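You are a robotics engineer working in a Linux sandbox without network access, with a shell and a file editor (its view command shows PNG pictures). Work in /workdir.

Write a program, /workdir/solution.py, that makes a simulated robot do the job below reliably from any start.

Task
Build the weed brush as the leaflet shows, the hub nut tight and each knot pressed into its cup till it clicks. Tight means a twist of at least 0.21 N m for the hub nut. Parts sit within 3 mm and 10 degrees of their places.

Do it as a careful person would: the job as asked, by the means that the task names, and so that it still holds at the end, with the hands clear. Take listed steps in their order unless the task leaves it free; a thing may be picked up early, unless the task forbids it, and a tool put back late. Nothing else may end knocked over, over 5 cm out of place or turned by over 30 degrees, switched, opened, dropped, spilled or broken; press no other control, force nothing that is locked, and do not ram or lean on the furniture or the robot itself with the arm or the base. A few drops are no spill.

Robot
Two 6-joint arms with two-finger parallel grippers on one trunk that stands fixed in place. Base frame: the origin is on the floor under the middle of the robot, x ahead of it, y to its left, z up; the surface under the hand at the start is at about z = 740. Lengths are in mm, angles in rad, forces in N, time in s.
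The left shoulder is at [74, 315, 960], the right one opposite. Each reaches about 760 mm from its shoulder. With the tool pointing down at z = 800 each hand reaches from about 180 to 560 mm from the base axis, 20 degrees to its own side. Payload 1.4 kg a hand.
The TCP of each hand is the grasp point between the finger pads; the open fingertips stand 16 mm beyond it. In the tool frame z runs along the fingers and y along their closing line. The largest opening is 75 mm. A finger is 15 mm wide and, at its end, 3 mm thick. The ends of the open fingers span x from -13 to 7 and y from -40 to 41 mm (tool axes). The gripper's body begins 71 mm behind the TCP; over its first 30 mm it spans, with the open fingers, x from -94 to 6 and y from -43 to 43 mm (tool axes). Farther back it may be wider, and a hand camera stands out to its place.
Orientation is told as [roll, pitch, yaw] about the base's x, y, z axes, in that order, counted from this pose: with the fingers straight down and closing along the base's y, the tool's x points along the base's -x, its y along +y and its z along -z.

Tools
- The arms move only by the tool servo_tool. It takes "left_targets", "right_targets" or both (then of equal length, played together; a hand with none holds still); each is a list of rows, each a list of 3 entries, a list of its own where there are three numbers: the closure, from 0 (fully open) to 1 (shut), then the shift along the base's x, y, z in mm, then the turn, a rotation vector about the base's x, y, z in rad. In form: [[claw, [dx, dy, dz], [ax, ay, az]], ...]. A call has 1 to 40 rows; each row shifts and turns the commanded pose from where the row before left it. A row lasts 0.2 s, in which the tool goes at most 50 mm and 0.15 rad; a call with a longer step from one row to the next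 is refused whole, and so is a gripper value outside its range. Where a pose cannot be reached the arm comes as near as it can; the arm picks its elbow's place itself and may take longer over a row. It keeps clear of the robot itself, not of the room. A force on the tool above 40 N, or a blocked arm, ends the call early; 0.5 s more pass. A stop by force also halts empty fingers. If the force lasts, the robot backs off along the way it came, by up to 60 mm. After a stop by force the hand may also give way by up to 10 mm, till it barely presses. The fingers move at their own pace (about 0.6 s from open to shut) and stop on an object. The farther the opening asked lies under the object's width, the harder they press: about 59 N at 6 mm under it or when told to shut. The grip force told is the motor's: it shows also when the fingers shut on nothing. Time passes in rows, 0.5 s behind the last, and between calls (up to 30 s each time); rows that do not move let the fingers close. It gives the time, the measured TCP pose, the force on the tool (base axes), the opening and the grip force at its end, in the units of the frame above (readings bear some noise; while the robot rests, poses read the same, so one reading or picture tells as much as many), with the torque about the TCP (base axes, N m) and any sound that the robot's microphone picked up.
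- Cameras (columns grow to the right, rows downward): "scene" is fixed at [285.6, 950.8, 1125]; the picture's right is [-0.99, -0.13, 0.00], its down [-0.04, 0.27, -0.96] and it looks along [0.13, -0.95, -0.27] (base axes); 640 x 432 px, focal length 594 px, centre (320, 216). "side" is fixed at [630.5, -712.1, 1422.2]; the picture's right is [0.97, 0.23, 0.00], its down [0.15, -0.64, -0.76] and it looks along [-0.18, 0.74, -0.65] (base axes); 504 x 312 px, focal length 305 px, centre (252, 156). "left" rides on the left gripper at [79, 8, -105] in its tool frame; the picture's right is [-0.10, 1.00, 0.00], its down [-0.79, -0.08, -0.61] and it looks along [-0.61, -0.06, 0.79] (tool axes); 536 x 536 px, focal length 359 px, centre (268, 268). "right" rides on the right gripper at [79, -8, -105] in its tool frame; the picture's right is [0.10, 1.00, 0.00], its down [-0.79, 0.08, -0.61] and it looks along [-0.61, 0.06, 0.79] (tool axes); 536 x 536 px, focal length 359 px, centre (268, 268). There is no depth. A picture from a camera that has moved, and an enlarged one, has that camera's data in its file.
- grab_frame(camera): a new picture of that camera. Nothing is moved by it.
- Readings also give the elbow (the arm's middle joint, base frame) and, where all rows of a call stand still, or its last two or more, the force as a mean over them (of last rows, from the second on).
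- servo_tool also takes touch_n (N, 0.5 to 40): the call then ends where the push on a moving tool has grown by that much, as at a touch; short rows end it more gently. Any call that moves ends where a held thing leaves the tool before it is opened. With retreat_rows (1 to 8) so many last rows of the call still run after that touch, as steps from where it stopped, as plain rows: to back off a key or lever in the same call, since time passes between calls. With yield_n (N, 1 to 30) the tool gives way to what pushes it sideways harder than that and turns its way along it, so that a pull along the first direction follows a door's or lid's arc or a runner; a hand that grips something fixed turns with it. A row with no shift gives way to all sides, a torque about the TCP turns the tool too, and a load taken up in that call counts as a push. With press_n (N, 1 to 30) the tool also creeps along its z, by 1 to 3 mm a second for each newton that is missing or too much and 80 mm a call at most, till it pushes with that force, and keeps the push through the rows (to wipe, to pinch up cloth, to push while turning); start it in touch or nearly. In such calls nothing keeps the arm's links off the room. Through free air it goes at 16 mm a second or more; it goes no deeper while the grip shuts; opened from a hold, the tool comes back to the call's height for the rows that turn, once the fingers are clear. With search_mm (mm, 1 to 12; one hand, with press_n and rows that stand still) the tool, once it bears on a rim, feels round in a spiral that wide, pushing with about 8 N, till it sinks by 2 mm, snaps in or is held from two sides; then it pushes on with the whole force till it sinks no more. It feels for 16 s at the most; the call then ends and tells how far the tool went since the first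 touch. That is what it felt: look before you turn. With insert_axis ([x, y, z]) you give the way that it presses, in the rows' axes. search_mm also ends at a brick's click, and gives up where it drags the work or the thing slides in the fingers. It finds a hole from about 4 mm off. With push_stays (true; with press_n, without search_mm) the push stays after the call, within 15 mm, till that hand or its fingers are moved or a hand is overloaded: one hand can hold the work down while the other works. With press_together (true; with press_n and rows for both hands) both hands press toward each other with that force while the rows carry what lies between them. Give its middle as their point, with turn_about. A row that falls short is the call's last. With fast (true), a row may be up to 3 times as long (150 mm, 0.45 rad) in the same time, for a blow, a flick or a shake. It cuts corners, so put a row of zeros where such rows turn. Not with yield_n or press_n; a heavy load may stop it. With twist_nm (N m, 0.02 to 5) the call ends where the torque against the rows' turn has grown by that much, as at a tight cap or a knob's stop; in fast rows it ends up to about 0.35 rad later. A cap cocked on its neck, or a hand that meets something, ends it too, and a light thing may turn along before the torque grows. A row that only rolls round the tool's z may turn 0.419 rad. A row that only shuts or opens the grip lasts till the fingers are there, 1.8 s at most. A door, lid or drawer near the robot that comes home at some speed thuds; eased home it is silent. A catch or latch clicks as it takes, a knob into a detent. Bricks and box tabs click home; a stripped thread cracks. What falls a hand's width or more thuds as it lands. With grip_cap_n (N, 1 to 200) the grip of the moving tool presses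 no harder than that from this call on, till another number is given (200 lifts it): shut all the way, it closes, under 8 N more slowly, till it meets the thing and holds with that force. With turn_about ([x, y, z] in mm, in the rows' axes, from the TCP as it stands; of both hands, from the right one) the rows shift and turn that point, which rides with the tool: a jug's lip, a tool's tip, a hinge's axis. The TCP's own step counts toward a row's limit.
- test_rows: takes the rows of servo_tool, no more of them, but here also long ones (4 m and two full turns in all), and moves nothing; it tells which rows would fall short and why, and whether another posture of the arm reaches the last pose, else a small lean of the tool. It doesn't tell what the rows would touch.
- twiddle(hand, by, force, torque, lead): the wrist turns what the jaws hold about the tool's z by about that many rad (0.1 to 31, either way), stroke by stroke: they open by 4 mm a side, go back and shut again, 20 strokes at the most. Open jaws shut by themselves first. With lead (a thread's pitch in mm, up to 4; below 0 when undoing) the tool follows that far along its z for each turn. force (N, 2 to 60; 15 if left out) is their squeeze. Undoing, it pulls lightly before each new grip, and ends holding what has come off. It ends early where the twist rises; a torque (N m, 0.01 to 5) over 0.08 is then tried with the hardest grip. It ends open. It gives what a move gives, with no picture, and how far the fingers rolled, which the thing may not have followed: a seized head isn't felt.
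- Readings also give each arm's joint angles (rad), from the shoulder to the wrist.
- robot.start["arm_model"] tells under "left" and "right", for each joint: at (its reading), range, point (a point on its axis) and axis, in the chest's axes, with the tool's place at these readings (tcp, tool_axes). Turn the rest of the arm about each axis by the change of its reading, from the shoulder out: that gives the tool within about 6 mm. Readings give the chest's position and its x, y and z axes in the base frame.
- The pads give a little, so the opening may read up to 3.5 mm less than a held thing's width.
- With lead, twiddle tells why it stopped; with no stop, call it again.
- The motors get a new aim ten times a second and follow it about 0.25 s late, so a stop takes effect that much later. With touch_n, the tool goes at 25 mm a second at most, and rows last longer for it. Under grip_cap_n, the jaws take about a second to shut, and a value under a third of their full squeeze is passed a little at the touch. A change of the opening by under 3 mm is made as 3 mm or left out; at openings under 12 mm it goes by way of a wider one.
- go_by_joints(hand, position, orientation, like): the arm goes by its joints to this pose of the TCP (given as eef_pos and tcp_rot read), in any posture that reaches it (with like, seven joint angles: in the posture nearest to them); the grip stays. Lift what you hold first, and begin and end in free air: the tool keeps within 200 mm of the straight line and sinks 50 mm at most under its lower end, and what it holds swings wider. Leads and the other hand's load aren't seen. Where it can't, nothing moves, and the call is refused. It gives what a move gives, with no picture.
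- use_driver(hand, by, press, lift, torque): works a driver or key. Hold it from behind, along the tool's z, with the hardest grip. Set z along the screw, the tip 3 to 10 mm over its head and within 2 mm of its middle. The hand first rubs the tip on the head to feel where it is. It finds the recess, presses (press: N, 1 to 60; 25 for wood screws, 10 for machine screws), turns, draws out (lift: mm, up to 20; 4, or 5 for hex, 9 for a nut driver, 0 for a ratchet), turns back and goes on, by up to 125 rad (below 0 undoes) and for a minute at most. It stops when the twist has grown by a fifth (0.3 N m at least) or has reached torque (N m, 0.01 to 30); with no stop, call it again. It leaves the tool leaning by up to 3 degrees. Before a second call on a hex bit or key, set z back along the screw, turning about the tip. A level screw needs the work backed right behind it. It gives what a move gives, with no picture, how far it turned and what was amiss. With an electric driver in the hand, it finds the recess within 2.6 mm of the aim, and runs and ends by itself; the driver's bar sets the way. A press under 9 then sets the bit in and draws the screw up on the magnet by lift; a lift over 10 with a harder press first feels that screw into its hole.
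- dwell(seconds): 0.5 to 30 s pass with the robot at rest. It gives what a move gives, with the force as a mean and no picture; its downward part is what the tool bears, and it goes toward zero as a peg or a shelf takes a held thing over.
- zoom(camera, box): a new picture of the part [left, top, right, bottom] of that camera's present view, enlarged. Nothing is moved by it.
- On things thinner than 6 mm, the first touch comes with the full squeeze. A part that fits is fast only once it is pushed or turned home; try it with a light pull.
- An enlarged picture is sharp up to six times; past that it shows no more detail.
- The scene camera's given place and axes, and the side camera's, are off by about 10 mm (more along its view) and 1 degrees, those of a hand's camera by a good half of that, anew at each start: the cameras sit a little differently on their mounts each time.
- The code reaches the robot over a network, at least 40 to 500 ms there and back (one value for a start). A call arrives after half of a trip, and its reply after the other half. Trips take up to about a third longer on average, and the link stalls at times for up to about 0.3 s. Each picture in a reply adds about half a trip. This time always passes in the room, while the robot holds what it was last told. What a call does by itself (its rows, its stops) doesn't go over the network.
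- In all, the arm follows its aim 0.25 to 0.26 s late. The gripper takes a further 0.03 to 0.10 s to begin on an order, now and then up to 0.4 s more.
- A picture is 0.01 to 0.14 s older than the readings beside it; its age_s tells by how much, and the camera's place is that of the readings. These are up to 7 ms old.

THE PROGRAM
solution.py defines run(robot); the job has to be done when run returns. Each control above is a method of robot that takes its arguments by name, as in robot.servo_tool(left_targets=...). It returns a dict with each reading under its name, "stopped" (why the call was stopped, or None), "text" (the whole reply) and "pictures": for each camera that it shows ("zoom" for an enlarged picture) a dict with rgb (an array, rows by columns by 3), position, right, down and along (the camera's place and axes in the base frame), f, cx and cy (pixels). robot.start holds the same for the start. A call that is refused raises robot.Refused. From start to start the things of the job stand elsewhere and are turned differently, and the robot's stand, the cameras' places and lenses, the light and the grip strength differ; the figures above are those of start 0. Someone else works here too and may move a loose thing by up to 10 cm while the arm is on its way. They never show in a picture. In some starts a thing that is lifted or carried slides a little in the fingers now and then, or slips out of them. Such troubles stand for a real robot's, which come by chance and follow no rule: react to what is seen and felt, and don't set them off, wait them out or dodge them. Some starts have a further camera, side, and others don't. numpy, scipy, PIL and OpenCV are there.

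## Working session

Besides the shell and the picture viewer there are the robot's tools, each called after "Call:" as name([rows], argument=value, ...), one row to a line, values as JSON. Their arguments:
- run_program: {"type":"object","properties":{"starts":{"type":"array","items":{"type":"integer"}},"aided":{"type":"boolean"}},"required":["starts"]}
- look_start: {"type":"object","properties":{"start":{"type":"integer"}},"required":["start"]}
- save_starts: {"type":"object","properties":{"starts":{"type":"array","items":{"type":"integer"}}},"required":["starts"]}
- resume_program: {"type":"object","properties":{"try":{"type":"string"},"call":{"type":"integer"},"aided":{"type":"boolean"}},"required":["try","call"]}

Start 0 reads:
time_s: 0.0
left_eef_pos: [211.8, 511.6, 965.6]
left_tcp_rot: [0.012, 0.002, 0.0]
left_wrist_force: [0.2, 0.0, 0.1]
left_moment: [0.01, -0.01, 0.05]
left_grip_width: 75.2
left_finger_force: 0.1
left_joint angles: [-0.819, 0.056, 0.0, 1.824, 1.253, 1.581, -0.819]
left_elbow: [84.1, 325.0, 1223.9]
right_eef_pos: [297.0, -404.3, 964.0]
right_tcp_rot: [-0.012, 0.002, -0.002]
right_wrist_force: [0.3, -1.3, -0.9]
right_moment: [-0.01, 0.0, 0.01]
right_grip_width: 75.2
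right_finger_force: 0.0
right_joint angles: [-0.349, 0.105, 0.0, 1.778, 1.255, 1.583, -0.347]
right_elbow: [105.1, -316.1, 1222.8]
chest position: [-0.1, 0.1, 959.9]
chest axes: [[1.0, 0.0, 0.0], [0.0, 1.0, 0.0], [0.0, 0.0, 1.0]]
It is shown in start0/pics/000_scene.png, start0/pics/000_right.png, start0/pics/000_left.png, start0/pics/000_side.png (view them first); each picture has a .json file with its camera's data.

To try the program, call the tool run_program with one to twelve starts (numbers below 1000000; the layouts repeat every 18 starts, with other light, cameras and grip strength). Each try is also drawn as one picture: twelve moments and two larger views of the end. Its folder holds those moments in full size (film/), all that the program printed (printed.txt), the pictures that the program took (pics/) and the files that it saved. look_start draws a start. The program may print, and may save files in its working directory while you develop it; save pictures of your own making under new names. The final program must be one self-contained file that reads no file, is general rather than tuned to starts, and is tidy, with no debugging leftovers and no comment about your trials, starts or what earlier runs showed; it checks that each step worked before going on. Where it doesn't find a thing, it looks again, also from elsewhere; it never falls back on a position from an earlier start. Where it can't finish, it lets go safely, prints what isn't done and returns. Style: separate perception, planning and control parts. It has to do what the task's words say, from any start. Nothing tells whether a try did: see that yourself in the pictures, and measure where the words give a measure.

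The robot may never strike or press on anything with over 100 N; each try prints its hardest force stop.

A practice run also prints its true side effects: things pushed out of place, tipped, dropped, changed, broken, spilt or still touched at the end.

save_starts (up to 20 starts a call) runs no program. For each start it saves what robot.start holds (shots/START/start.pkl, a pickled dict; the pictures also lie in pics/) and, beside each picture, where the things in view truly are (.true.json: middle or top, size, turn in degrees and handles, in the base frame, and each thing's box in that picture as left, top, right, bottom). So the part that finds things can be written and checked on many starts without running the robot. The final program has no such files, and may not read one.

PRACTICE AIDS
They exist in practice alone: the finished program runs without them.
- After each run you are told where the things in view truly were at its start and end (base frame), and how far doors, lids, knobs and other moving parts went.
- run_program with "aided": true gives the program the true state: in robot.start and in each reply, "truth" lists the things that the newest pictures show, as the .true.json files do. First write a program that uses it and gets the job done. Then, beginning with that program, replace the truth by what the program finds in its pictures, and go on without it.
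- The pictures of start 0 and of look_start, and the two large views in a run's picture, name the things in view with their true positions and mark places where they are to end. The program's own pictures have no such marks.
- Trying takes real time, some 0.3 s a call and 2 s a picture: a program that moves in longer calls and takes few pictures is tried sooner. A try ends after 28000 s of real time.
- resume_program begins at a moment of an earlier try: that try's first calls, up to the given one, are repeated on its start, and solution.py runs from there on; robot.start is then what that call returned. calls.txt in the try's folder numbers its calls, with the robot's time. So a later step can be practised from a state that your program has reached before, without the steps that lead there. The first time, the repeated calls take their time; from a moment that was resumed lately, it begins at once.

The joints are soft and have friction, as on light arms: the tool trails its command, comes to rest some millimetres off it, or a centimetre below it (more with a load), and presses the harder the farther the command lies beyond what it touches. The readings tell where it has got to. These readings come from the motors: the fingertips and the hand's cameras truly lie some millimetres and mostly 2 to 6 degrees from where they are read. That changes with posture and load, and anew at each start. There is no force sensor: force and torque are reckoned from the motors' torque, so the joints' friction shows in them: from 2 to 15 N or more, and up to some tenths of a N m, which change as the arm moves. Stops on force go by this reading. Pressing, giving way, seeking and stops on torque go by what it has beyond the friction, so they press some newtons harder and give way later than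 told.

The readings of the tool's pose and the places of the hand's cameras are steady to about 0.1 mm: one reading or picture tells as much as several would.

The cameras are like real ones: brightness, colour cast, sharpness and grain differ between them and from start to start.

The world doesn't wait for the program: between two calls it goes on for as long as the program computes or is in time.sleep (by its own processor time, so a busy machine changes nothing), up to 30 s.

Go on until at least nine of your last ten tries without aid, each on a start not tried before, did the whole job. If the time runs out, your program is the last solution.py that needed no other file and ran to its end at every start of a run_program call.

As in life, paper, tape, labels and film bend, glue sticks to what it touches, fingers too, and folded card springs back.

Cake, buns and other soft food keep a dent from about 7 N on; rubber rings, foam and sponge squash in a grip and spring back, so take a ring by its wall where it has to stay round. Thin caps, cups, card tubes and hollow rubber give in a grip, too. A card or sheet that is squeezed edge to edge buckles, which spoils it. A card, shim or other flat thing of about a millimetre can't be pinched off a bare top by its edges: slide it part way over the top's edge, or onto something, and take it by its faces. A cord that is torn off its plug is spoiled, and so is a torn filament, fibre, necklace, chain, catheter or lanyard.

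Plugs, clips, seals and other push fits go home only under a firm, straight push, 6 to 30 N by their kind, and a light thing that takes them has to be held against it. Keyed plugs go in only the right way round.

```bash
cd /workdir; ls -laR . | head -60; cat start0/pics/*.json; nproc; free -g; python3 -V
```

```text
.:
total 16
drwxr-xr-x  4 agent agent 4096 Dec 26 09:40 .
drwxr-xr-x 22 root  root  4096 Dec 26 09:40 ..
drwxr-xr-x  2 agent agent 4096 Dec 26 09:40 pics
drwxr-xr-x  3 agent agent 4096 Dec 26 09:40 start0

./pics:
total 8
drwxr-xr-x 2 agent agent 4096 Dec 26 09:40 .
drwxr-xr-x 4 agent agent 4096 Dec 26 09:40 ..

./start0:
total 12
drwxr-xr-x 3 agent agent 4096 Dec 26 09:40 .
drwxr-xr-x 4 agent agent 4096 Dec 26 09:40 ..
drwxr-xr-x 2 agent agent 4096 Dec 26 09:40 pics

./start0/pics:
total 1412
drwxr-xr-x 2 agent agent   4096 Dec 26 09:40 .
drwxr-xr-x 3 agent agent   4096 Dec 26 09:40 ..
-rw-r--r-- 1 agent agent    196 Jan  1  1970 000_left.json
-rw-r--r-- 1 agent agent 294711 Jan  1  1970 000_left.png
-rw-r--r-- 1 agent agent    196 Jan  1  1970 000_right.json
-rw-r--r-- 1 agent agent 402996 Jan  1  1970 000_right.png
-rw-r--r-- 1 agent agent    196 Jan  1  1970 000_scene.json
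-rw-r--r-- 1 agent agent 450305 Jan  1  1970 000_scene.png
-rw-r--r-- 1 agent agent    196 Jan  1  1970 000_side.json
-rw-r--r-- 1 agent agent 269647 Jan  1  1970 000_side.png
{"position": [133.4, 518.0, 1069.9], "right": [0.0973, 0.9952, 0.0119], "down": [0.789, -0.0845, 0.6086], "along": [0.6067, -0.0498, -0.7934], "f": 359.0, "cx": 268.0, "cy": 268.0, "age_s": 0.045}{"position": [218.0, -410.3, 1068.5], "right": [-0.0962, 0.9953, -0.0122], "down": [0.7888, 0.0837, 0.6089], "along": [0.607, 0.049, -0.7932], "f": 359.0, "cx": 268.0, "cy": 268.0, "age_s": 0.038}{"position": [285.6, 950.8, 1125.0], "right": [-0.9913, -0.1317, 0.0], "down": [-0.0358, 0.2692, -0.9624], "along": [0.1268, -0.954, -0.2715], "f": 593.5, "cx": 320.0, "cy": 216.0, "age_s": 0.037}{"position": [630.5, -712.1, 1422.2], "right": [0.9726, 0.2326, 0.0], "down": [0.1522, -0.6362, -0.7564], "along": [-0.1759, 0.7356, -0.6542], "f": 305.1, "cx": 252.0, "cy": 156.0, "age_s": 0.026}2
               total        used        free      shared  buff/cache   available
Mem:               3           0           3           0           0           3
Swap:              0           0           0
Python 3.13.15
```

View /workdir/start0/pics/000_scene.png

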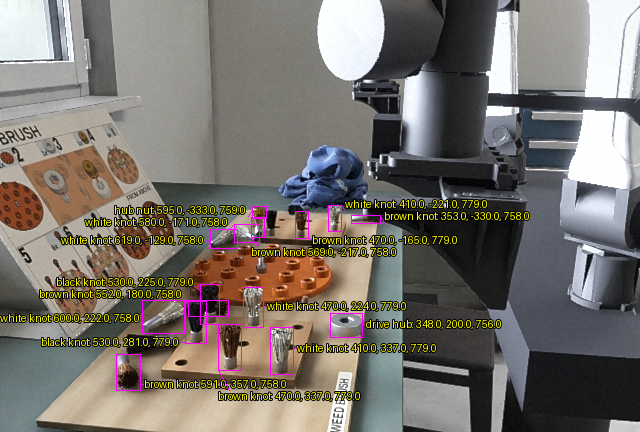

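View /workdir/start0/pics/000_right.png

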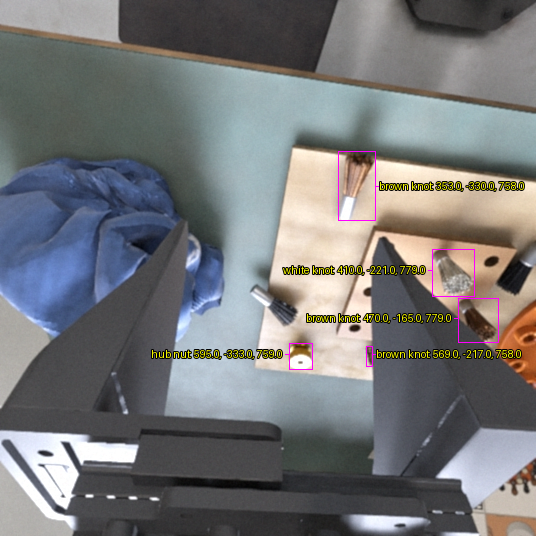

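View /workdir/start0/pics/000_left.png

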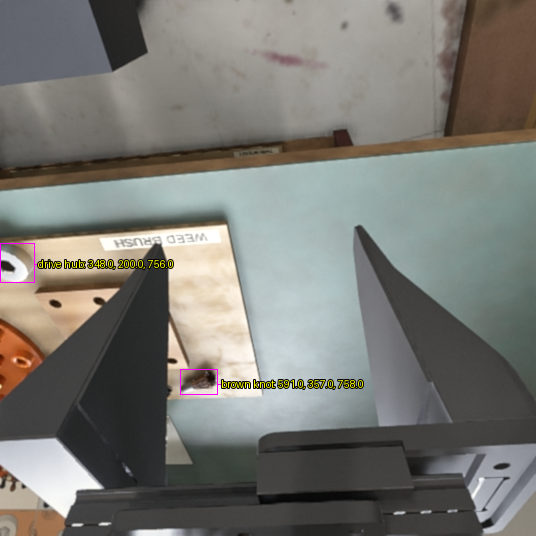

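View /workdir/start0/pics/000_side.png

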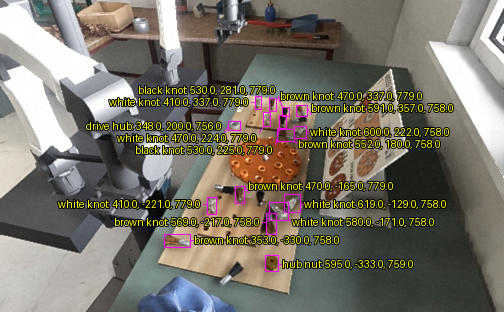

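Call:
save_starts(starts=[0,1,2,3,4,5,6,7,8,9,10,11,12,13,14,15,16,17])

```text
shots/0: start.pkl, pics/000_scene.true.json, pics/000_right.true.json, pics/000_left.true.json, pics/000_side.true.json
shots/1: start.pkl, pics/000_scene.true.json, pics/000_right.true.json, pics/000_left.true.json, pics/000_side.true.json
shots/2: start.pkl, pics/000_scene.true.json, pics/000_right.true.json, pics/000_left.true.json, pics/000_side.true.json
shots/3: start.pkl, pics/000_scene.true.json, pics/000_right.true.json, pics/000_left.true.json, pics/000_side.true.json
shots/4: start.pkl, pics/000_scene.true.json, pics/000_right.true.json, pics/000_left.true.json, pics/000_side.true.json
shots/5: start.pkl, pics/000_scene.true.json, pics/000_right.true.json, pics/000_left.true.json, pics/000_side.true.json
shots/6: start.pkl, pics/000_scene.true.json, pics/000_right.true.json, pics/000_left.true.json, pics/000_side.true.json
shots/7: start.pkl, pics/000_scene.true.json, pics/000_right.true.json, pics/000_left.true.json, pics/000_side.true.json
shots/8: start.pkl, pics/000_scene.true.json, pics/000_right.true.json, pics/000_left.true.json, pics/000_side.true.json
shots/9: start.pkl, pics/000_scene.true.json, pics/000_right.true.json, pics/000_left.true.json, pics/000_side.true.json
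shots/10: start.pkl, pics/000_scene.true.json, pics/000_right.true.json, pics/000_left.true.json, pics/000_side.true.json
shots/11: start.pkl, pics/000_scene.true.json, pics/000_right.true.json, pics/000_left.true.json, pics/000_side.true.json
shots/12: start.pkl, pics/000_scene.true.json, pics/000_right.true.json, pics/000_left.true.json, pics/000_side.true.json
shots/13: start.pkl, pics/000_scene.true.json, pics/000_right.true.json, pics/000_left.true.json, pics/000_side.true.json
shots/14: start.pkl, pics/000_scene.true.json, pics/000_right.true.json, pics/000_left.true.json, pics/000_side.true.json
shots/15: start.pkl, pics/000_scene.true.json, pics/000_right.true.json, pics/000_left.true.json, pics/000_side.true.json
shots/16: start.pkl, pics/000_scene.true.json, pics/000_right.true.json, pics/000_left.true.json, pics/000_side.true.json
shots/17: start.pkl, pics/000_scene.true.json, pics/000_right.true.json, pics/000_left.true.json, pics/000_side.true.json
```

Call:
look_start(start=1)

```text
time_s: 0.0
left_eef_pos: [290.9, 267.4, 966.6]
left_tcp_rot: [-0.011, -0.009, 0.0]
left_wrist_force: [-0.2, -0.3, -0.5]
left_moment: [0.02, -0.01, 0.02]
left_grip_width: 75.0
left_finger_force: 0.1
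left_joint angles: [0.112, 0.01, 0.0, 1.866, 1.255, 1.562, 0.112]
left_elbow: [83.1, 297.0, 1224.0]
right_eef_pos: [302.8, -387.5, 984.2]
right_tcp_rot: [-0.009, 0.007, 0.0]
right_wrist_force: [0.2, -0.7, 0.0]
right_moment: [0.01, -0.03, 0.01]
right_grip_width: 75.0
right_finger_force: 0.0
right_joint angles: [-0.29, 0.108, 0.0, 1.695, 1.342, 1.581, -0.29]
right_elbow: [106.8, -314.0, 1221.9]
chest position: [0.1, -0.0, 959.9]
chest axes: [[1.0, 0.0, 0.0], [0.0, 1.0, 0.0], [0.0, 0.0, 1.0]]
pictures: runs/002_start1/pics/000_scene.png, runs/002_start1/pics/000_right.png, runs/002_start1/pics/000_left.png, runs/002_start1/pics/000_side.png
```

```bash
cd /workdir; ls shots/0/pics; cat shots/0/pics/000_scene.true.json; echo; python3 -c "
import pickle
d=pickle.load(open('shots/0/start.pkl','rb'))
for k,v in d.items():
    if k=='pictures':
        for c,p in v.items(): print(c,{a:(b.shape if a=='rgb' else b) for a,b in p.items()})
    else: print(k,repr(v))
"; pip list 2>/dev/null
```

```text
000_left.json
000_left.png
000_left.true.json
000_right.json
000_right.png
000_right.true.json
000_scene.json
000_scene.png
000_scene.true.json
000_side.json
000_side.png
000_side.true.json
{"time_s": 0.0, "things": [{"name": "drive hub", "centre": [348.0, 200.0, 756.0], "size": [43.0, 44.0, 15.0], "yaw": -76.0, "tilt": 0, "foot_top_z": [749.0, 764.0], "box": [330, 313, 362, 337]}, {"name": "hub nut", "centre": [595.0, -333.0, 759.0], "size": [30.0, 30.0, 21.0], "yaw": -157.0, "tilt": 0, "foot_top_z": [749.0, 770.0], "box": [252, 206, 266, 218]}, {"name": "white knot", "centre": [600.0, 222.0, 758.0], "size": [25.0, 25.0, 61.0], "yaw": -6.0, "tilt": 85, "foot_top_z": [741.0, 776.0], "box": [142, 300, 184, 333]}, {"name": "white knot", "centre": [470.0, 224.0, 779.0], "size": [25.0, 25.0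, 61.0], "yaw": 92.0, "tilt": 0, "foot_top_z": [749.0, 810.0], "box": [243, 287, 263, 327]}, {"name": "white knot", "centre": [410.0, 337.0, 779.0], "size": [25.0, 25.0, 61.0], "yaw": -90.0, "tilt": 0, "foot_top_z": [749.0, 810.0], "box": [270, 327, 293, 374]}, {"name": "white knot", "centre": [580.0, -171.0, 758.0], "size": [25.0, 25.0, 61.0], "yaw": 67.0, "tilt": 85, "foot_top_z": [741.0, 776.0], "box": [234, 224, 259, 242]}, {"name": "white knot", "centre": [410.0, -221.0, 779.0], "size": [25.0, 25.0, 61.0], "yaw": -90.0, "tilt": 0, "foot_top_z": [749.0, 810.0], "box": [328, 205, 341, 231]}, {"name": "white knot", "centre": [619.0, -129.0, 758.0], "size": [25.0, 25.0, 61.0], "yaw": -7.0, "tilt": 85, "foot_top_z": [741.0, 776.0], "box": [210, 229, 237, 248]}, {"name": "brown knot", "centre": [552.0, 180.0, 758.0], "size": [25.0, 25.0, 61.0], "yaw": 50.0, "tilt": 85, "foot_top_z": [741.0, 776.0], "box": [188, 300, 228, 316]}, {"name": "brown knot", "centre": [591.0, 357.0, 758.0], "size": [25.0, 25.0, 61.0], "yaw": -131.0, "tilt": 85, "foot_top_z": [741.0, 776.0], "box": [116, 354, 140, 390]}, {"name": "brown knot", "centre": [470.0, 337.0, 779.0], "size": [25.0, 25.0, 61.0], "yaw": -90.0, "tilt": 0, "foot_top_z": [749.0, 810.0], "box": [218, 324, 241, 370]}, {"name": "brown knot", "centre": [470.0, -165.0, 779.0], "size": [25.0, 25.0, 61.0], "yaw": -90.0, "tilt": 0, "foot_top_z": [749.0, 810.0], "box": [295, 211, 308, 238]}, {"name": "brown knot", "centre": [569.0, -217.0, 758.0], "size": [25.0, 25.0, 61.0], "yaw": 179.0, "tilt": 85, "foot_top_z": [741.0, 776.0], "box": [251, 217, 264, 237]}, {"name": "brown knot", "centre": [353.0, -330.0, 758.0], "size": [25.0, 25.0, 61.0], "yaw": -70.0, "tilt": 85, "foot_top_z": [741.0, 776.0], "box": [351, 215, 380, 223]}, {"name":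 "black knot", "centre": [530.0, 225.0, 779.0], "size": [25.0, 25.0, 61.0], "yaw": -90.0, "tilt": 0, "foot_top_z": [749.0, 810.0], "box": [200, 284, 219, 324]}, {"name": "black knot", "centre": [530.0, 281.0, 779.0], "size": [25.0, 25.0, 61.0], "yaw": -90.0, "tilt": 0, "foot_top_z": [749.0, 810.0], "box": [185, 301, 206, 343]}]}
stopped None
text 'time_s: 0.0\nleft_eef_pos: [211.8, 511.6, 965.6]\nleft_tcp_rot: [0.012, 0.002, 0.0]\nleft_wrist_force: [0.2, 0.0, 0.1]\nleft_moment: [0.01, -0.01, 0.05]\nleft_grip_width: 75.2\nleft_finger_force: 0.1\nleft_joint angles: [-0.819, 0.056, 0.0, 1.824, 1.253, 1.581, -0.819]\nleft_elbow: [84.1, 325.0, 1223.9]\nright_eef_pos: [297.0, -404.3, 964.0]\nright_tcp_rot: [-0.012, 0.002, -0.002]\nright_wrist_force: [0.3, -1.3, -0.9]\nright_moment: [-0.01, 0.0, 0.01]\nright_grip_width: 75.2\nright_finger_force: 0.0\nright_joint angles: [-0.349, 0.105, 0.0, 1.778, 1.255, 1.583, -0.347]\nright_elbow: [105.1, -316.1, 1222.8]\nchest position: [-0.1, 0.1, 959.9]\nchest axes: [[1.0, 0.0, 0.0], [0.0, 1.0, 0.0], [0.0, 0.0, 1.0]]'
time_s 0.0
left_eef_pos [211.8, 511.6, 965.6]
left_tcp_rot [0.012, 0.002, 0.0]
left_wrist_force [0.2, 0.0, 0.1]
left_moment [0.01, -0.01, 0.05]
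left_grip_width 75.2
left_finger_force 0.1
left_joint angles [-0.819, 0.056, 0.0, 1.824, 1.253, 1.581, -0.819]
left_elbow [84.1, 325.0, 1223.9]
right_eef_pos [297.0, -404.3, 964.0]
right_tcp_rot [-0.012, 0.002, -0.002]
right_wrist_force [0.3, -1.3, -0.9]
right_moment [-0.01, 0.0, 0.01]
right_grip_width 75.2
right_finger_force 0.0
right_joint angles [-0.349, 0.105, 0.0, 1.778, 1.255, 1.583, -0.347]
right_elbow [105.1, -316.1, 1222.8]
chest position [-0.1, 0.1, 959.9]
chest axes [[1.0, 0.0, 0.0], [0.0, 1.0, 0.0], [0.0, 0.0, 1.0]]
scene {'position': array([ 285.6,  950.8, 1125. ]), 'right': array([-0.9913, -0.1317,  0.    ]), 'down': array([-0.0358,  0.2692, -0.9624]), 'along': array([ 0.1268, -0.954 , -0.2715]), 'f': 593.5, 'cx': 320.0, 'cy': 216.0, 'age_s': 0.037, 'rgb': (432, 640, 3)}
right {'position': array([ 218. , -410.3, 1068.5]), 'right': array([-0.0962,  0.9953, -0.0122]), 'down': array([0.7888, 0.0837, 0.6089]), 'along': array([ 0.607 ,  0.049 , -0.7932]), 'f': 359.0, 'cx': 268.0, 'cy': 268.0, 'age_s': 0.038, 'rgb': (536, 536, 3)}
left {'position': array([ 133.4,  518. , 1069.9]), 'right': array([0.0973, 0.9952, 0.0119]), 'down': array([ 0.789 , -0.0845,  0.6086]), 'along': array([ 0.6067, -0.0498, -0.7934]), 'f': 359.0, 'cx': 268.0, 'cy': 268.0, 'age_s': 0.045, 'rgb': (536, 536, 3)}
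side {'position': array([ 630.5, -712.1, 1422.2]), 'right': array([0.9726, 0.2326, 0.    ]), 'down': array([ 0.1522, -0.6362, -0.7564]), 'along': array([-0.1759,  0.7356, -0.6542]), 'f': 305.1, 'cx': 252.0, 'cy': 156.0, 'age_s': 0.026, 'rgb': (312, 504, 3)}
arm_model {'left': {'at': [-0.81821, 0.05655, 0.0, 1.82457, 1.25297, 1.58092, -0.81786], 'range': [[-2.58309, 3.01942], [-1.53589, 2.05949], [0.0, 0.0], [0.03491, 3.05433], [-1.53589, 1.53589], [0.03491, 3.10669], [-2.05949, 2.05949]], 'point': [[60.0, 300.0, -40.9], [73.7, 314.6, 0.0], [73.7, 314.6, 0.0], [83.9, 325.5, 263.6], [255.9, 509.1, 245.9], [283.2, 538.4, 172.2], [256.1, 510.0, 136.6]], 'axis': [[0.0, 0.0, -1.0], [-0.7299, 0.6835, 0.0], [0.0, 0.0, 0.0], [-0.7299, 0.6835, 0.0], [-0.7299, 0.6835, 0.0], [0.6835, 0.7299, 0.0075], [0.0022, -0.0124, 0.9999]], 'slides': [False, False, False, False, False, False, False], 'tcp': [211.9, 511.6, 5.7], 'tool_axes': [[-1.0, -0.0005, 0.0022], [-0.0004, 0.9999, 0.0124], [-0.0022, 0.0124, -0.9999]]}, 'right': {'at': [-0.34907, 0.10507, 0.0, 1.77901, 1.25507, 1.58336, -0.34802], 'range': [[-2.58309, 3.01942], [-1.53589, 2.05949], [0.0, 0.0], [0.03491, 3.05433], [-1.53589, 1.53589], [0.03491, 3.10669], [-2.05949, 2.05949]], 'point': [[60.0, -300.0, -40.9], [78.8, -306.8, 0.0], [78.8, -306.8, 0.0], [104.8, -316.3, 262.5], [341.2, -402.3, 244.1], [378.5, -415.9, 170.2], [341.3, -402.8, 134.8]], 'axis': [[0.0, 0.0, 1.0], [0.342, 0.9397, 0.0], [0.0, 0.0, 0.0], [0.342, 0.9397, 0.0], [0.342, 0.9397, 0.0], [-0.9397, 0.342, -0.0024], [-0.002, -0.0126, -0.9999]], 'slides': [False, False, False, False, False, False, False], 'tcp': [297.0, -404.4, 3.9], 'tool_axes': [[-1.0, 0.0009, 0.002], [0.0009, 0.9999, -0.0126], [-0.002, -0.0126, -0.9999]]}}
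```

View /workdir/runs/002_start1/pics/000_scene.png

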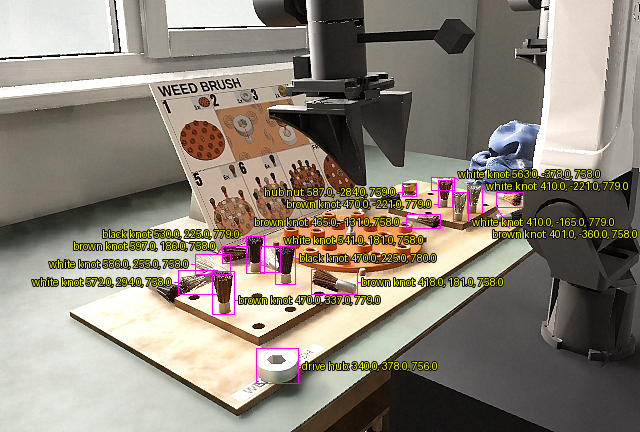

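```bash
cd /workdir; mkdir -p tmp; cat > mont.py <<'E'
import sys, numpy as np
from PIL import Image, ImageDraw
def mont(files, out, cols=3, w=640, labels=None):
    ims=[Image.open(f).convert('RGB') if isinstance(f,str) else Image.fromarray(f) for f in files]
    ims=[i.resize((w,int(i.height*w/i.width)),Image.LANCZOS) for i in ims]
    h=max(i.height for i in ims); rows=(len(ims)+cols-1)//cols
    M=Image.new('RGB',(cols*w,rows*h))
    for k,i in enumerate(ims):
        M.paste(i,((k%cols)*w,(k//cols)*h))
        l=labels[k] if labels else (files[k][-28:] if isinstance(files[k],str) else str(k))
        ImageDraw.Draw(M).text(((k%cols)*w+3,(k//cols)*h+3),l,fill=(255,255,0))
    M.save(out)
if __name__=='__main__':
    mont(sys.argv[4:],sys.argv[1],int(sys.argv[2]),int(sys.argv[3]))
E
python3 mont.py tmp/a.png 3 640 shots/{0,1,2,3,4,5,6,7,8}/pics/000_scene.png;python3 mont.py tmp/b.png 3 640 shots/{9,10,11,12,13,14,15,16,17}/pics/000_scene.png
python3 - <<'E'
import json,glob,pickle
for s in range(18):
    T={}
    for f in glob.glob(f'shots/{s}/pics/*.true.json'):
        for t in json.load(open(f))['things']:
            T[(t['name'],tuple(t['centre']))]=t
    d=pickle.load(open(f'shots/{s}/start.pkl','rb'))
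    print(s,d['left_eef_pos'],d['right_eef_pos'],d['chest position'],d['pictures']['scene']['position'],len(T))
    if s<4:
      for k in sorted(T): print('   ',k,T[k]['yaw'],T[k]['tilt'],T[k]['size'])
E
```

```text
0 [211.8, 511.6, 965.6] [297.0, -404.3, 964.0] [-0.1, 0.1, 959.9] [ 285.6  950.8 1125. ] 16
    ('black knot', (530.0, 225.0, 779.0)) -90.0 0 [25.0, 25.0, 61.0]
    ('black knot', (530.0, 281.0, 779.0)) -90.0 0 [25.0, 25.0, 61.0]
    ('brown knot', (353.0, -330.0, 758.0)) -70.0 85 [25.0, 25.0, 61.0]
    ('brown knot', (470.0, -165.0, 779.0)) -90.0 0 [25.0, 25.0, 61.0]
    ('brown knot', (470.0, 337.0, 779.0)) -90.0 0 [25.0, 25.0, 61.0]
    ('brown knot', (552.0, 180.0, 758.0)) 50.0 85 [25.0, 25.0, 61.0]
    ('brown knot', (569.0, -217.0, 758.0)) 179.0 85 [25.0, 25.0, 61.0]
    ('brown knot', (591.0, 357.0, 758.0)) -131.0 85 [25.0, 25.0, 61.0]
    ('drive hub', (348.0, 200.0, 756.0)) -76.0 0 [43.0, 44.0, 15.0]
    ('hub nut', (595.0, -333.0, 759.0)) -157.0 0 [30.0, 30.0, 21.0]
    ('white knot', (410.0, -221.0, 779.0)) -90.0 0 [25.0, 25.0, 61.0]
    ('white knot', (410.0, 337.0, 779.0)) -90.0 0 [25.0, 25.0, 61.0]
    ('white knot', (470.0, 224.0, 779.0)) 92.0 0 [25.0, 25.0, 61.0]
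    ('white knot', (580.0, -171.0, 758.0)) 67.0 85 [25.0, 25.0, 61.0]
    ('white knot', (600.0, 222.0, 758.0)) -6.0 85 [25.0, 25.0, 61.0]
    ('white knot', (619.0, -129.0, 758.0)) -7.0 85 [25.0, 25.0, 61.0]
1 [290.9, 267.4, 966.6] [302.8, -387.5, 984.2] [0.1, -0.0, 959.9] [ -66.1  776.7 1111.1] 16
    ('black knot', (470.0, 225.0, 780.0)) 2.0 0 [25.0, 25.0, 61.0]
    ('black knot', (530.0, 225.0, 779.0)) -90.0 0 [25.0, 25.0, 61.0]
    ('brown knot', (401.0, -360.0, 758.0)) 43.0 85 [25.0, 25.0, 61.0]
    ('brown knot', (418.0, 181.0, 758.0)) 119.0 85 [25.0, 25.0, 61.0]
    ('brown knot', (465.0, -131.0, 758.0)) 69.0 85 [25.0, 25.0, 61.0]
    ('brown knot', (470.0, -221.0, 779.0)) -90.0 0 [25.0, 25.0, 61.0]
    ('brown knot', (470.0, 337.0, 779.0)) -90.0 0 [25.0, 25.0, 61.0]
    ('brown knot', (597.0, 186.0, 758.0)) -48.0 85 [25.0, 25.0, 61.0]
    ('drive hub', (340.0, 378.0, 756.0)) -109.0 0 [43.0, 44.0, 15.0]
    ('hub nut', (587.0, -284.0, 759.0)) -159.0 0 [30.0, 30.0, 21.0]
    ('white knot', (410.0, -221.0, 779.0)) -90.0 0 [25.0, 25.0, 61.0]
    ('white knot', (410.0, -165.0, 779.0)) -90.0 0 [25.0, 25.0, 61.0]
    ('white knot', (541.0, 181.0, 758.0)) 89.0 85 [25.0, 25.0, 61.0]
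    ('white knot', (563.0, -378.0, 758.0)) -97.0 85 [25.0, 25.0, 61.0]
    ('white knot', (572.0, 294.0, 758.0)) -11.0 85 [25.0, 25.0, 61.0]
    ('white knot', (586.0, 255.0, 758.0)) 107.0 85 [25.0, 25.0, 61.0]
2 [340.6, 198.6, 966.3] [308.5, -125.5, 966.5] [0.2, 0.1, 959.9] [ 167.6 -895.  1212.9] 16
    ('black knot', (420.0, 288.0, 779.0)) 136.0 0 [25.0, 25.0, 61.0]
    ('black knot', (480.0, 231.0, 779.0)) -90.0 0 [25.0, 25.0, 61.0]
    ('brown knot', (323.0, 288.0, 758.0)) -160.0 85 [25.0, 25.0, 61.0]
    ('brown knot', (331.0, 190.0, 779.0)) -178.0 0 [25.0, 25.0, 61.0]
    ('brown knot', (476.0, -410.0, 758.0)) -18.0 85 [25.0, 25.0, 61.0]
    ('brown knot', (503.0, -161.0, 758.0)) 108.0 85 [25.0, 25.0, 61.0]
    ('brown knot', (528.0, -297.0, 758.0)) -152.0 85 [25.0, 25.0, 61.0]
    ('brown knot', (530.0, 290.0, 758.0)) 162.0 85 [25.0, 25.0, 61.0]
    ('drive hub', (289.0, -10.0, 756.0)) 2.0 0 [43.0, 44.0, 15.0]
    ('hub nut', (303.0, 85.0, 759.0)) -156.0 0 [30.0, 30.0, 21.0]
    ('white knot', (327.0, 142.0, 758.0)) 175.0 85 [25.0, 25.0, 61.0]
    ('white knot', (395.0, 138.0, 758.0)) 99.0 85 [25.0, 25.0, 61.0]
    ('white knot', (402.0, -365.0, 758.0)) 94.0 85 [25.0, 25.0, 61.0]
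    ('white knot', (534.0, 245.0, 758.0)) 69.0 85 [25.0, 25.0, 61.0]
    ('white knot', (541.0, -249.0, 758.0)) 56.0 85 [25.0, 25.0, 61.0]
    ('white knot', (542.0, -204.0, 758.0)) -103.0 85 [25.0, 25.0, 61.0]
3 [290.8, 264.5, 1016.1] [304.8, -383.1, 961.2] [0.0, -0.1, 960.1] [ 310.2  908.1 1139. ] 16
    ('black knot', (530.0, 281.0, 779.0)) -90.0 0 [25.0, 25.0, 61.0]
    ('black knot', (579.0, 177.0, 758.0)) 124.0 85 [25.0, 25.0, 61.0]
    ('brown knot', (449.0, -117.0, 758.0)) 93.0 85 [25.0, 25.0, 61.0]
    ('brown knot', (470.0, 197.0, 758.0)) 77.0 85 [25.0, 25.0, 61.0]
    ('brown knot', (470.0, 281.0, 779.0)) -90.0 0 [25.0, 25.0, 61.0]
    ('brown knot', (519.0, 371.0, 758.0)) 59.0 85 [25.0, 25.0, 61.0]
    ('brown knot', (531.0, -351.0, 758.0)) -173.0 85 [25.0, 25.0, 61.0]
    ('brown knot', (572.0, -162.0, 758.0)) 150.0 85 [25.0, 25.0, 61.0]
    ('drive hub', (433.0, 404.0, 756.0)) -123.0 0 [43.0, 44.0, 15.0]
    ('hub nut', (356.0, -261.0, 759.0)) 12.0 0 [30.0, 30.0, 21.0]
    ('white knot', (368.0, 267.0, 758.0)) -163.0 85 [25.0, 25.0, 61.0]
    ('white knot', (410.0, -221.0, 779.0)) -90.0 0 [25.0, 25.0, 61.0]
    ('white knot', (410.0, 225.0, 779.0)) -90.0 0 [25.0, 25.0, 61.0]
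    ('white knot', (410.0, 337.0, 779.0)) -90.0 0 [25.0, 25.0, 61.0]
    ('white knot', (586.0, -231.0, 758.0)) 4.0 85 [25.0, 25.0, 61.0]
    ('white knot', (591.0, -282.0, 758.0)) -31.0 85 [25.0, 25.0, 61.0]
4 [328.7, 217.9, 995.0] [266.7, -57.4, 991.3] [0.1, 0.0, 960.0] [  77.2 1130.5 1174.3] 16
5 [330.7, 215.5, 966.6] [290.7, -417.5, 964.7] [-0.0, -0.0, 960.0] [ 552.6 -881.9 1093.5] 16
6 [307.6, 247.3, 966.8] [272.3, -13.5, 966.5] [0.0, 0.0, 960.0] [ 221.7 -809.  1171.6] 16
7 [320.9, 268.5, 966.0] [300.3, -397.6, 985.4] [0.0, 0.0, 959.9] [ 424.2  874.1 1199.4] 16
8 [283.8, 272.7, 1004.0] [306.6, -379.5, 983.8] [0.0, 0.1, 959.9] [ 280.7  919.5 1078.3] 16
9 [281.2, 277.3, 966.4] [300.9, -400.1, 965.9] [-0.1, 0.1, 959.9] [-151.1 1120.  1134.9] 16
10 [319.5, 278.7, 965.8] [299.6, -403.4, 988.0] [-0.2, 0.1, 959.9] [-265.5 1462.  1349.5] 16
11 [351.7, 332.6, 966.3] [310.1, -365.1, 962.3] [0.1, 0.1, 960.1] [  63.7  823.1 1073.1] 16
12 [322.7, 223.9, 965.8] [288.4, -420.1, 963.8] [0.0, -0.1, 960.0] [  29.3  783.2 1132.8] 16
13 [273.4, 285.0, 966.4] [301.3, -391.8, 962.6] [-0.2, -0.2, 959.9] [ 145.   855.7 1067.5] 16
14 [275.8, 339.7, 966.5] [311.7, -367.4, 962.7] [0.2, -0.1, 960.1] [ 485.5  878.7 1098.2] 16
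15 [323.5, 226.9, 966.5] [297.8, -399.4, 962.4] [0.0, 0.2, 960.1] [  42.9  802.9 1238.5] 16
16 [298.2, 144.9, 1003.3] [267.4, -453.1, 965.0] [-0.0, -0.1, 959.9] [1013.1 -829.1 1169. ] 16
17 [328.8, 217.8, 966.0] [269.7, -38.9, 966.4] [0.0, -0.1, 960.1] [ 168.9 -830.3 1259.3] 16
```

View /workdir/tmp/a.png

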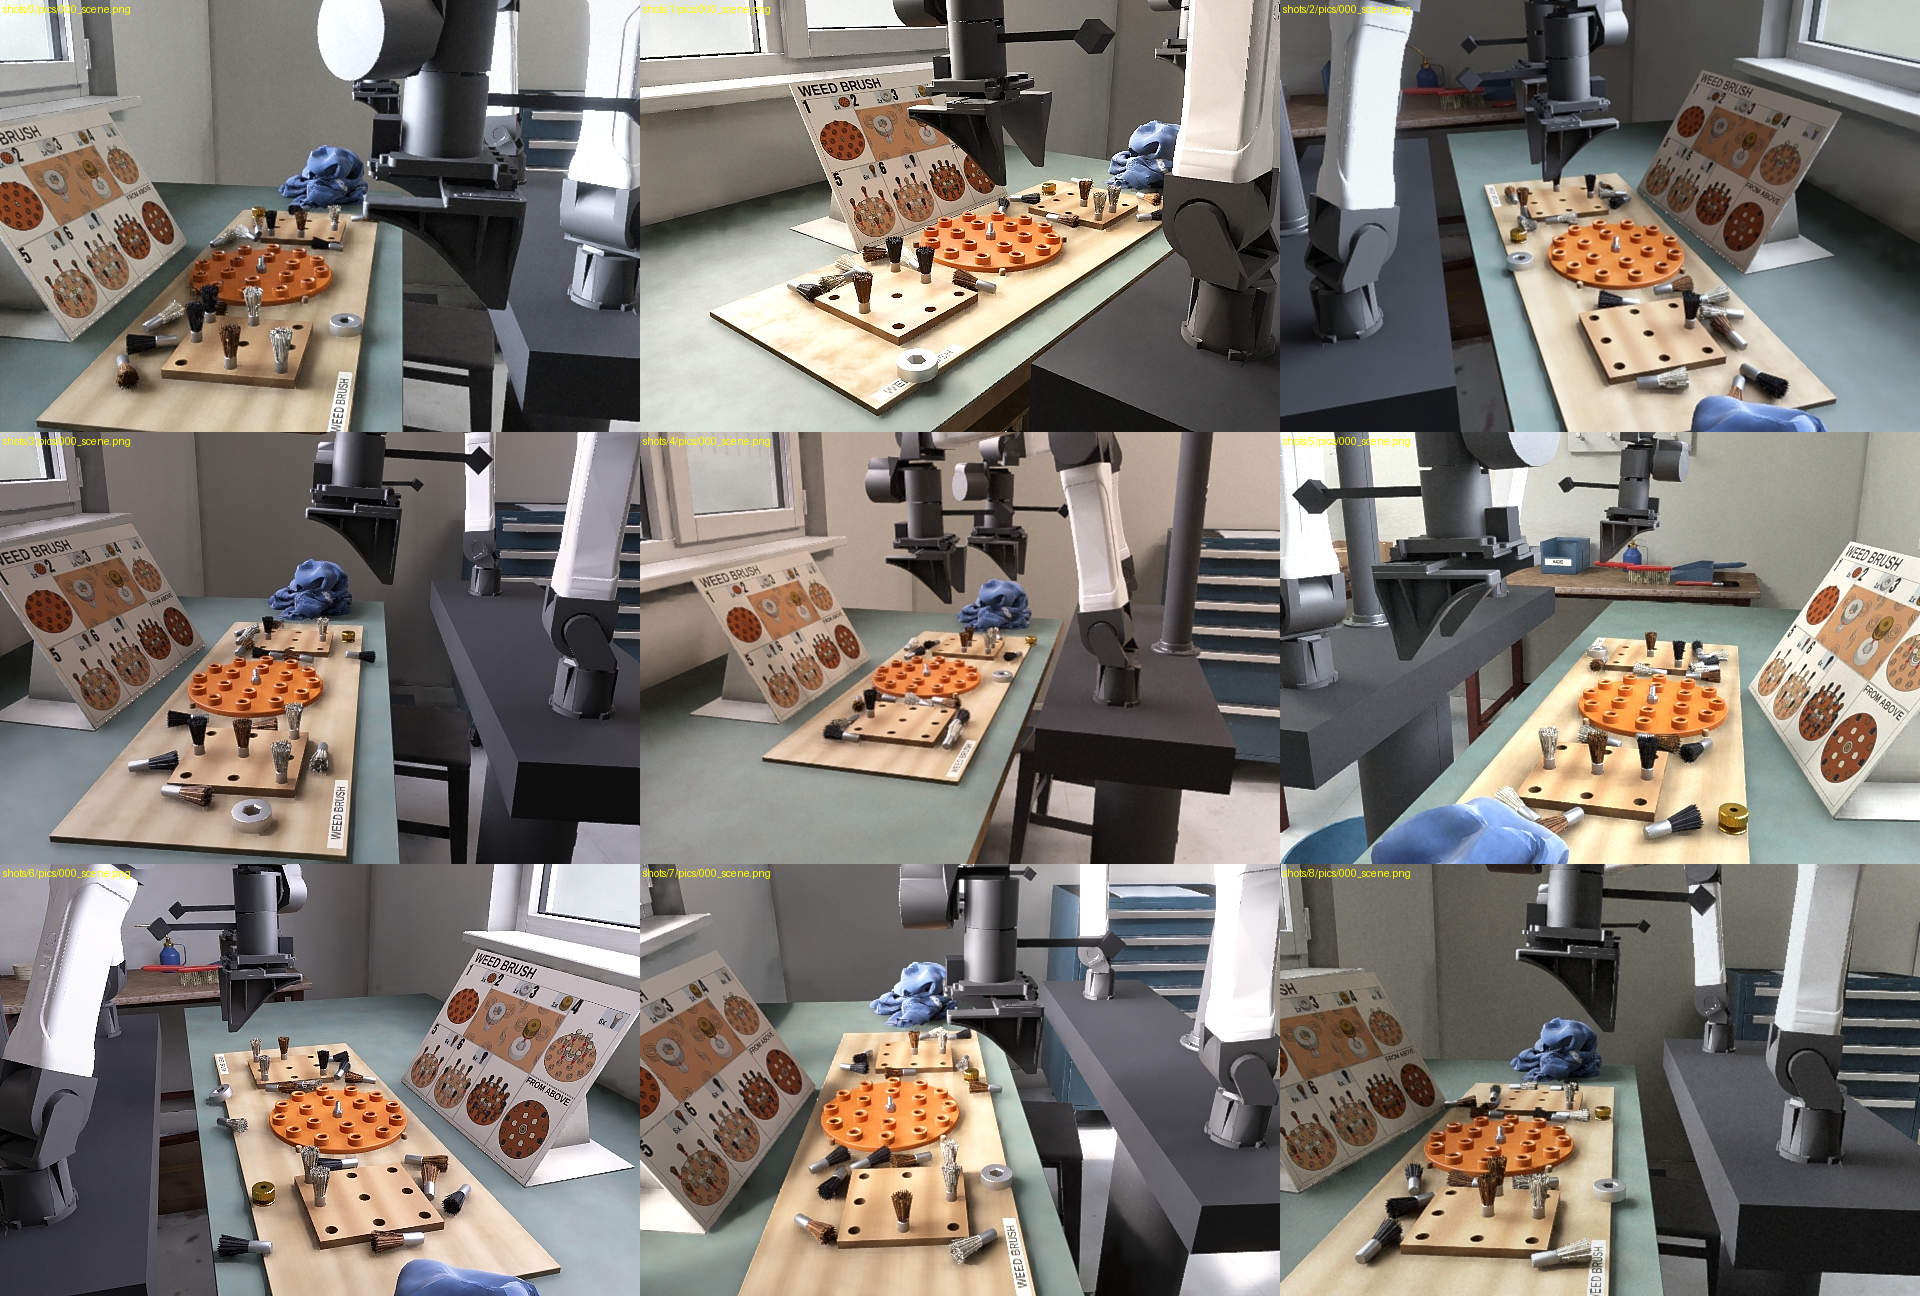

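View /workdir/tmp/b.png

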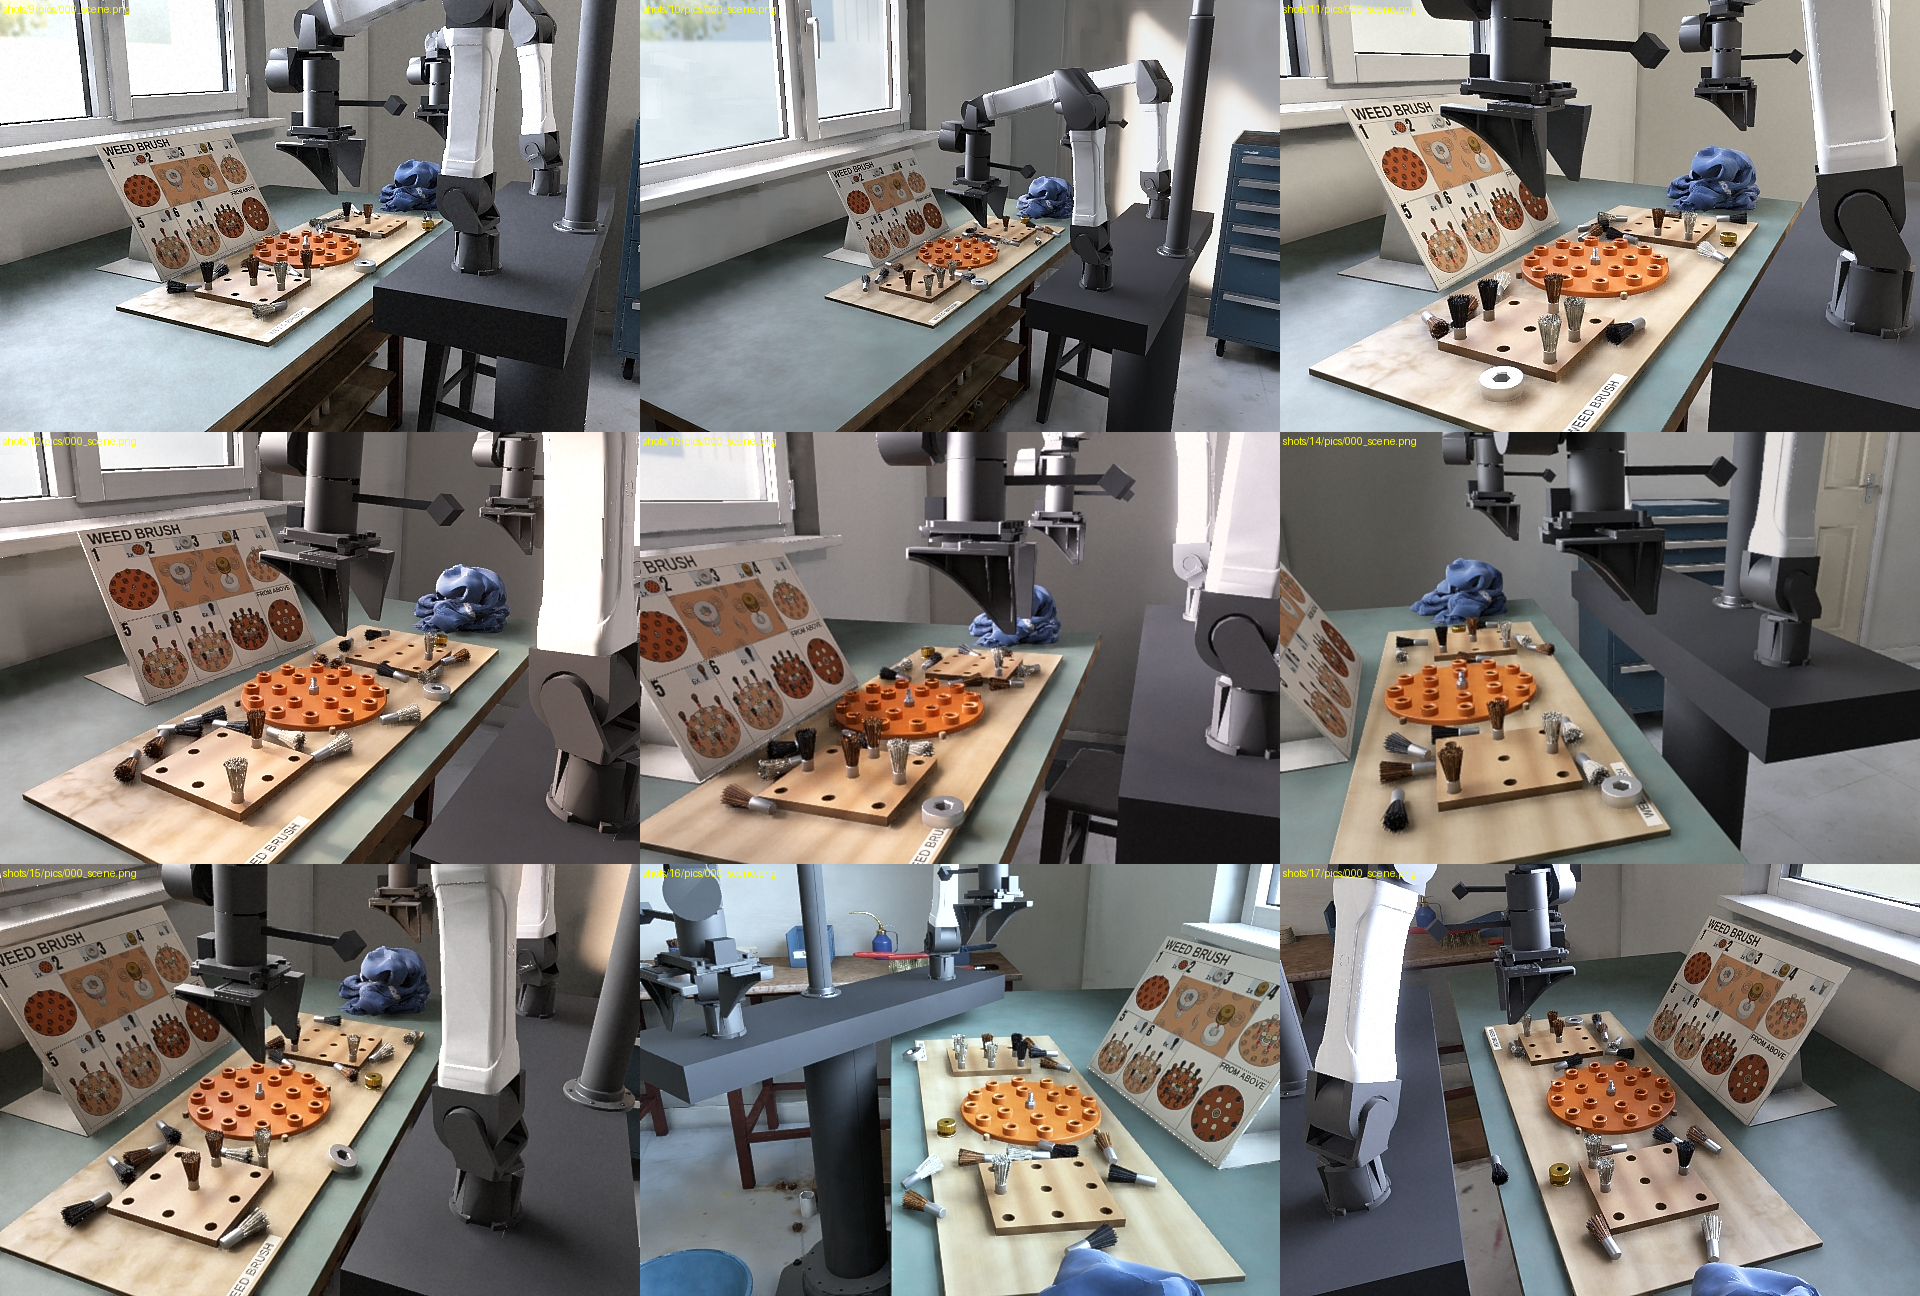

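```bash
cd /workdir; cat > solution.py <<'E'
import numpy as np, time, os, sys
def run(robot):
    print(os.getcwd(), [a for a in dir(robot) if not a.startswith('_')])
    print(robot.start.get('truth'))
    r=robot.zoom(camera='scene', box=[390,70,640,330]); print(r['text']); print({k:v for k,v in r['pictures']['zoom'].items() if k!='rgb'}, r['pictures']['zoom']['rgb'].shape)
    r=robot.zoom(camera='scene', box=[430,80,560,200])
    r=robot.zoom(camera='scene', box=[510,110,640,230])
    r=robot.zoom(camera='scene', box=[390,160,520,280])
    r=robot.zoom(camera='scene', box=[470,200,600,320])
    r=robot.zoom(camera='scene', box=[260,210,410,300])
    r=robot.servo_tool(left_targets=[[0,[0,0,0],[0,0,0]]]*2); print(r['text']); print(list(r.keys()), list(r['pictures']))
    r=robot.test_rows(left_targets=[[0,[150,-200,0],[0,-0.9,0]]]); print(r['text']);print(list(r.keys()))
    r=robot.dwell(seconds=0.5); print(r['text']); print(list(r['pictures']))
    r=robot.grab_frame(camera='left'); print(r['text']); print(list(r.keys()))
E
```

```text
(no output)
```

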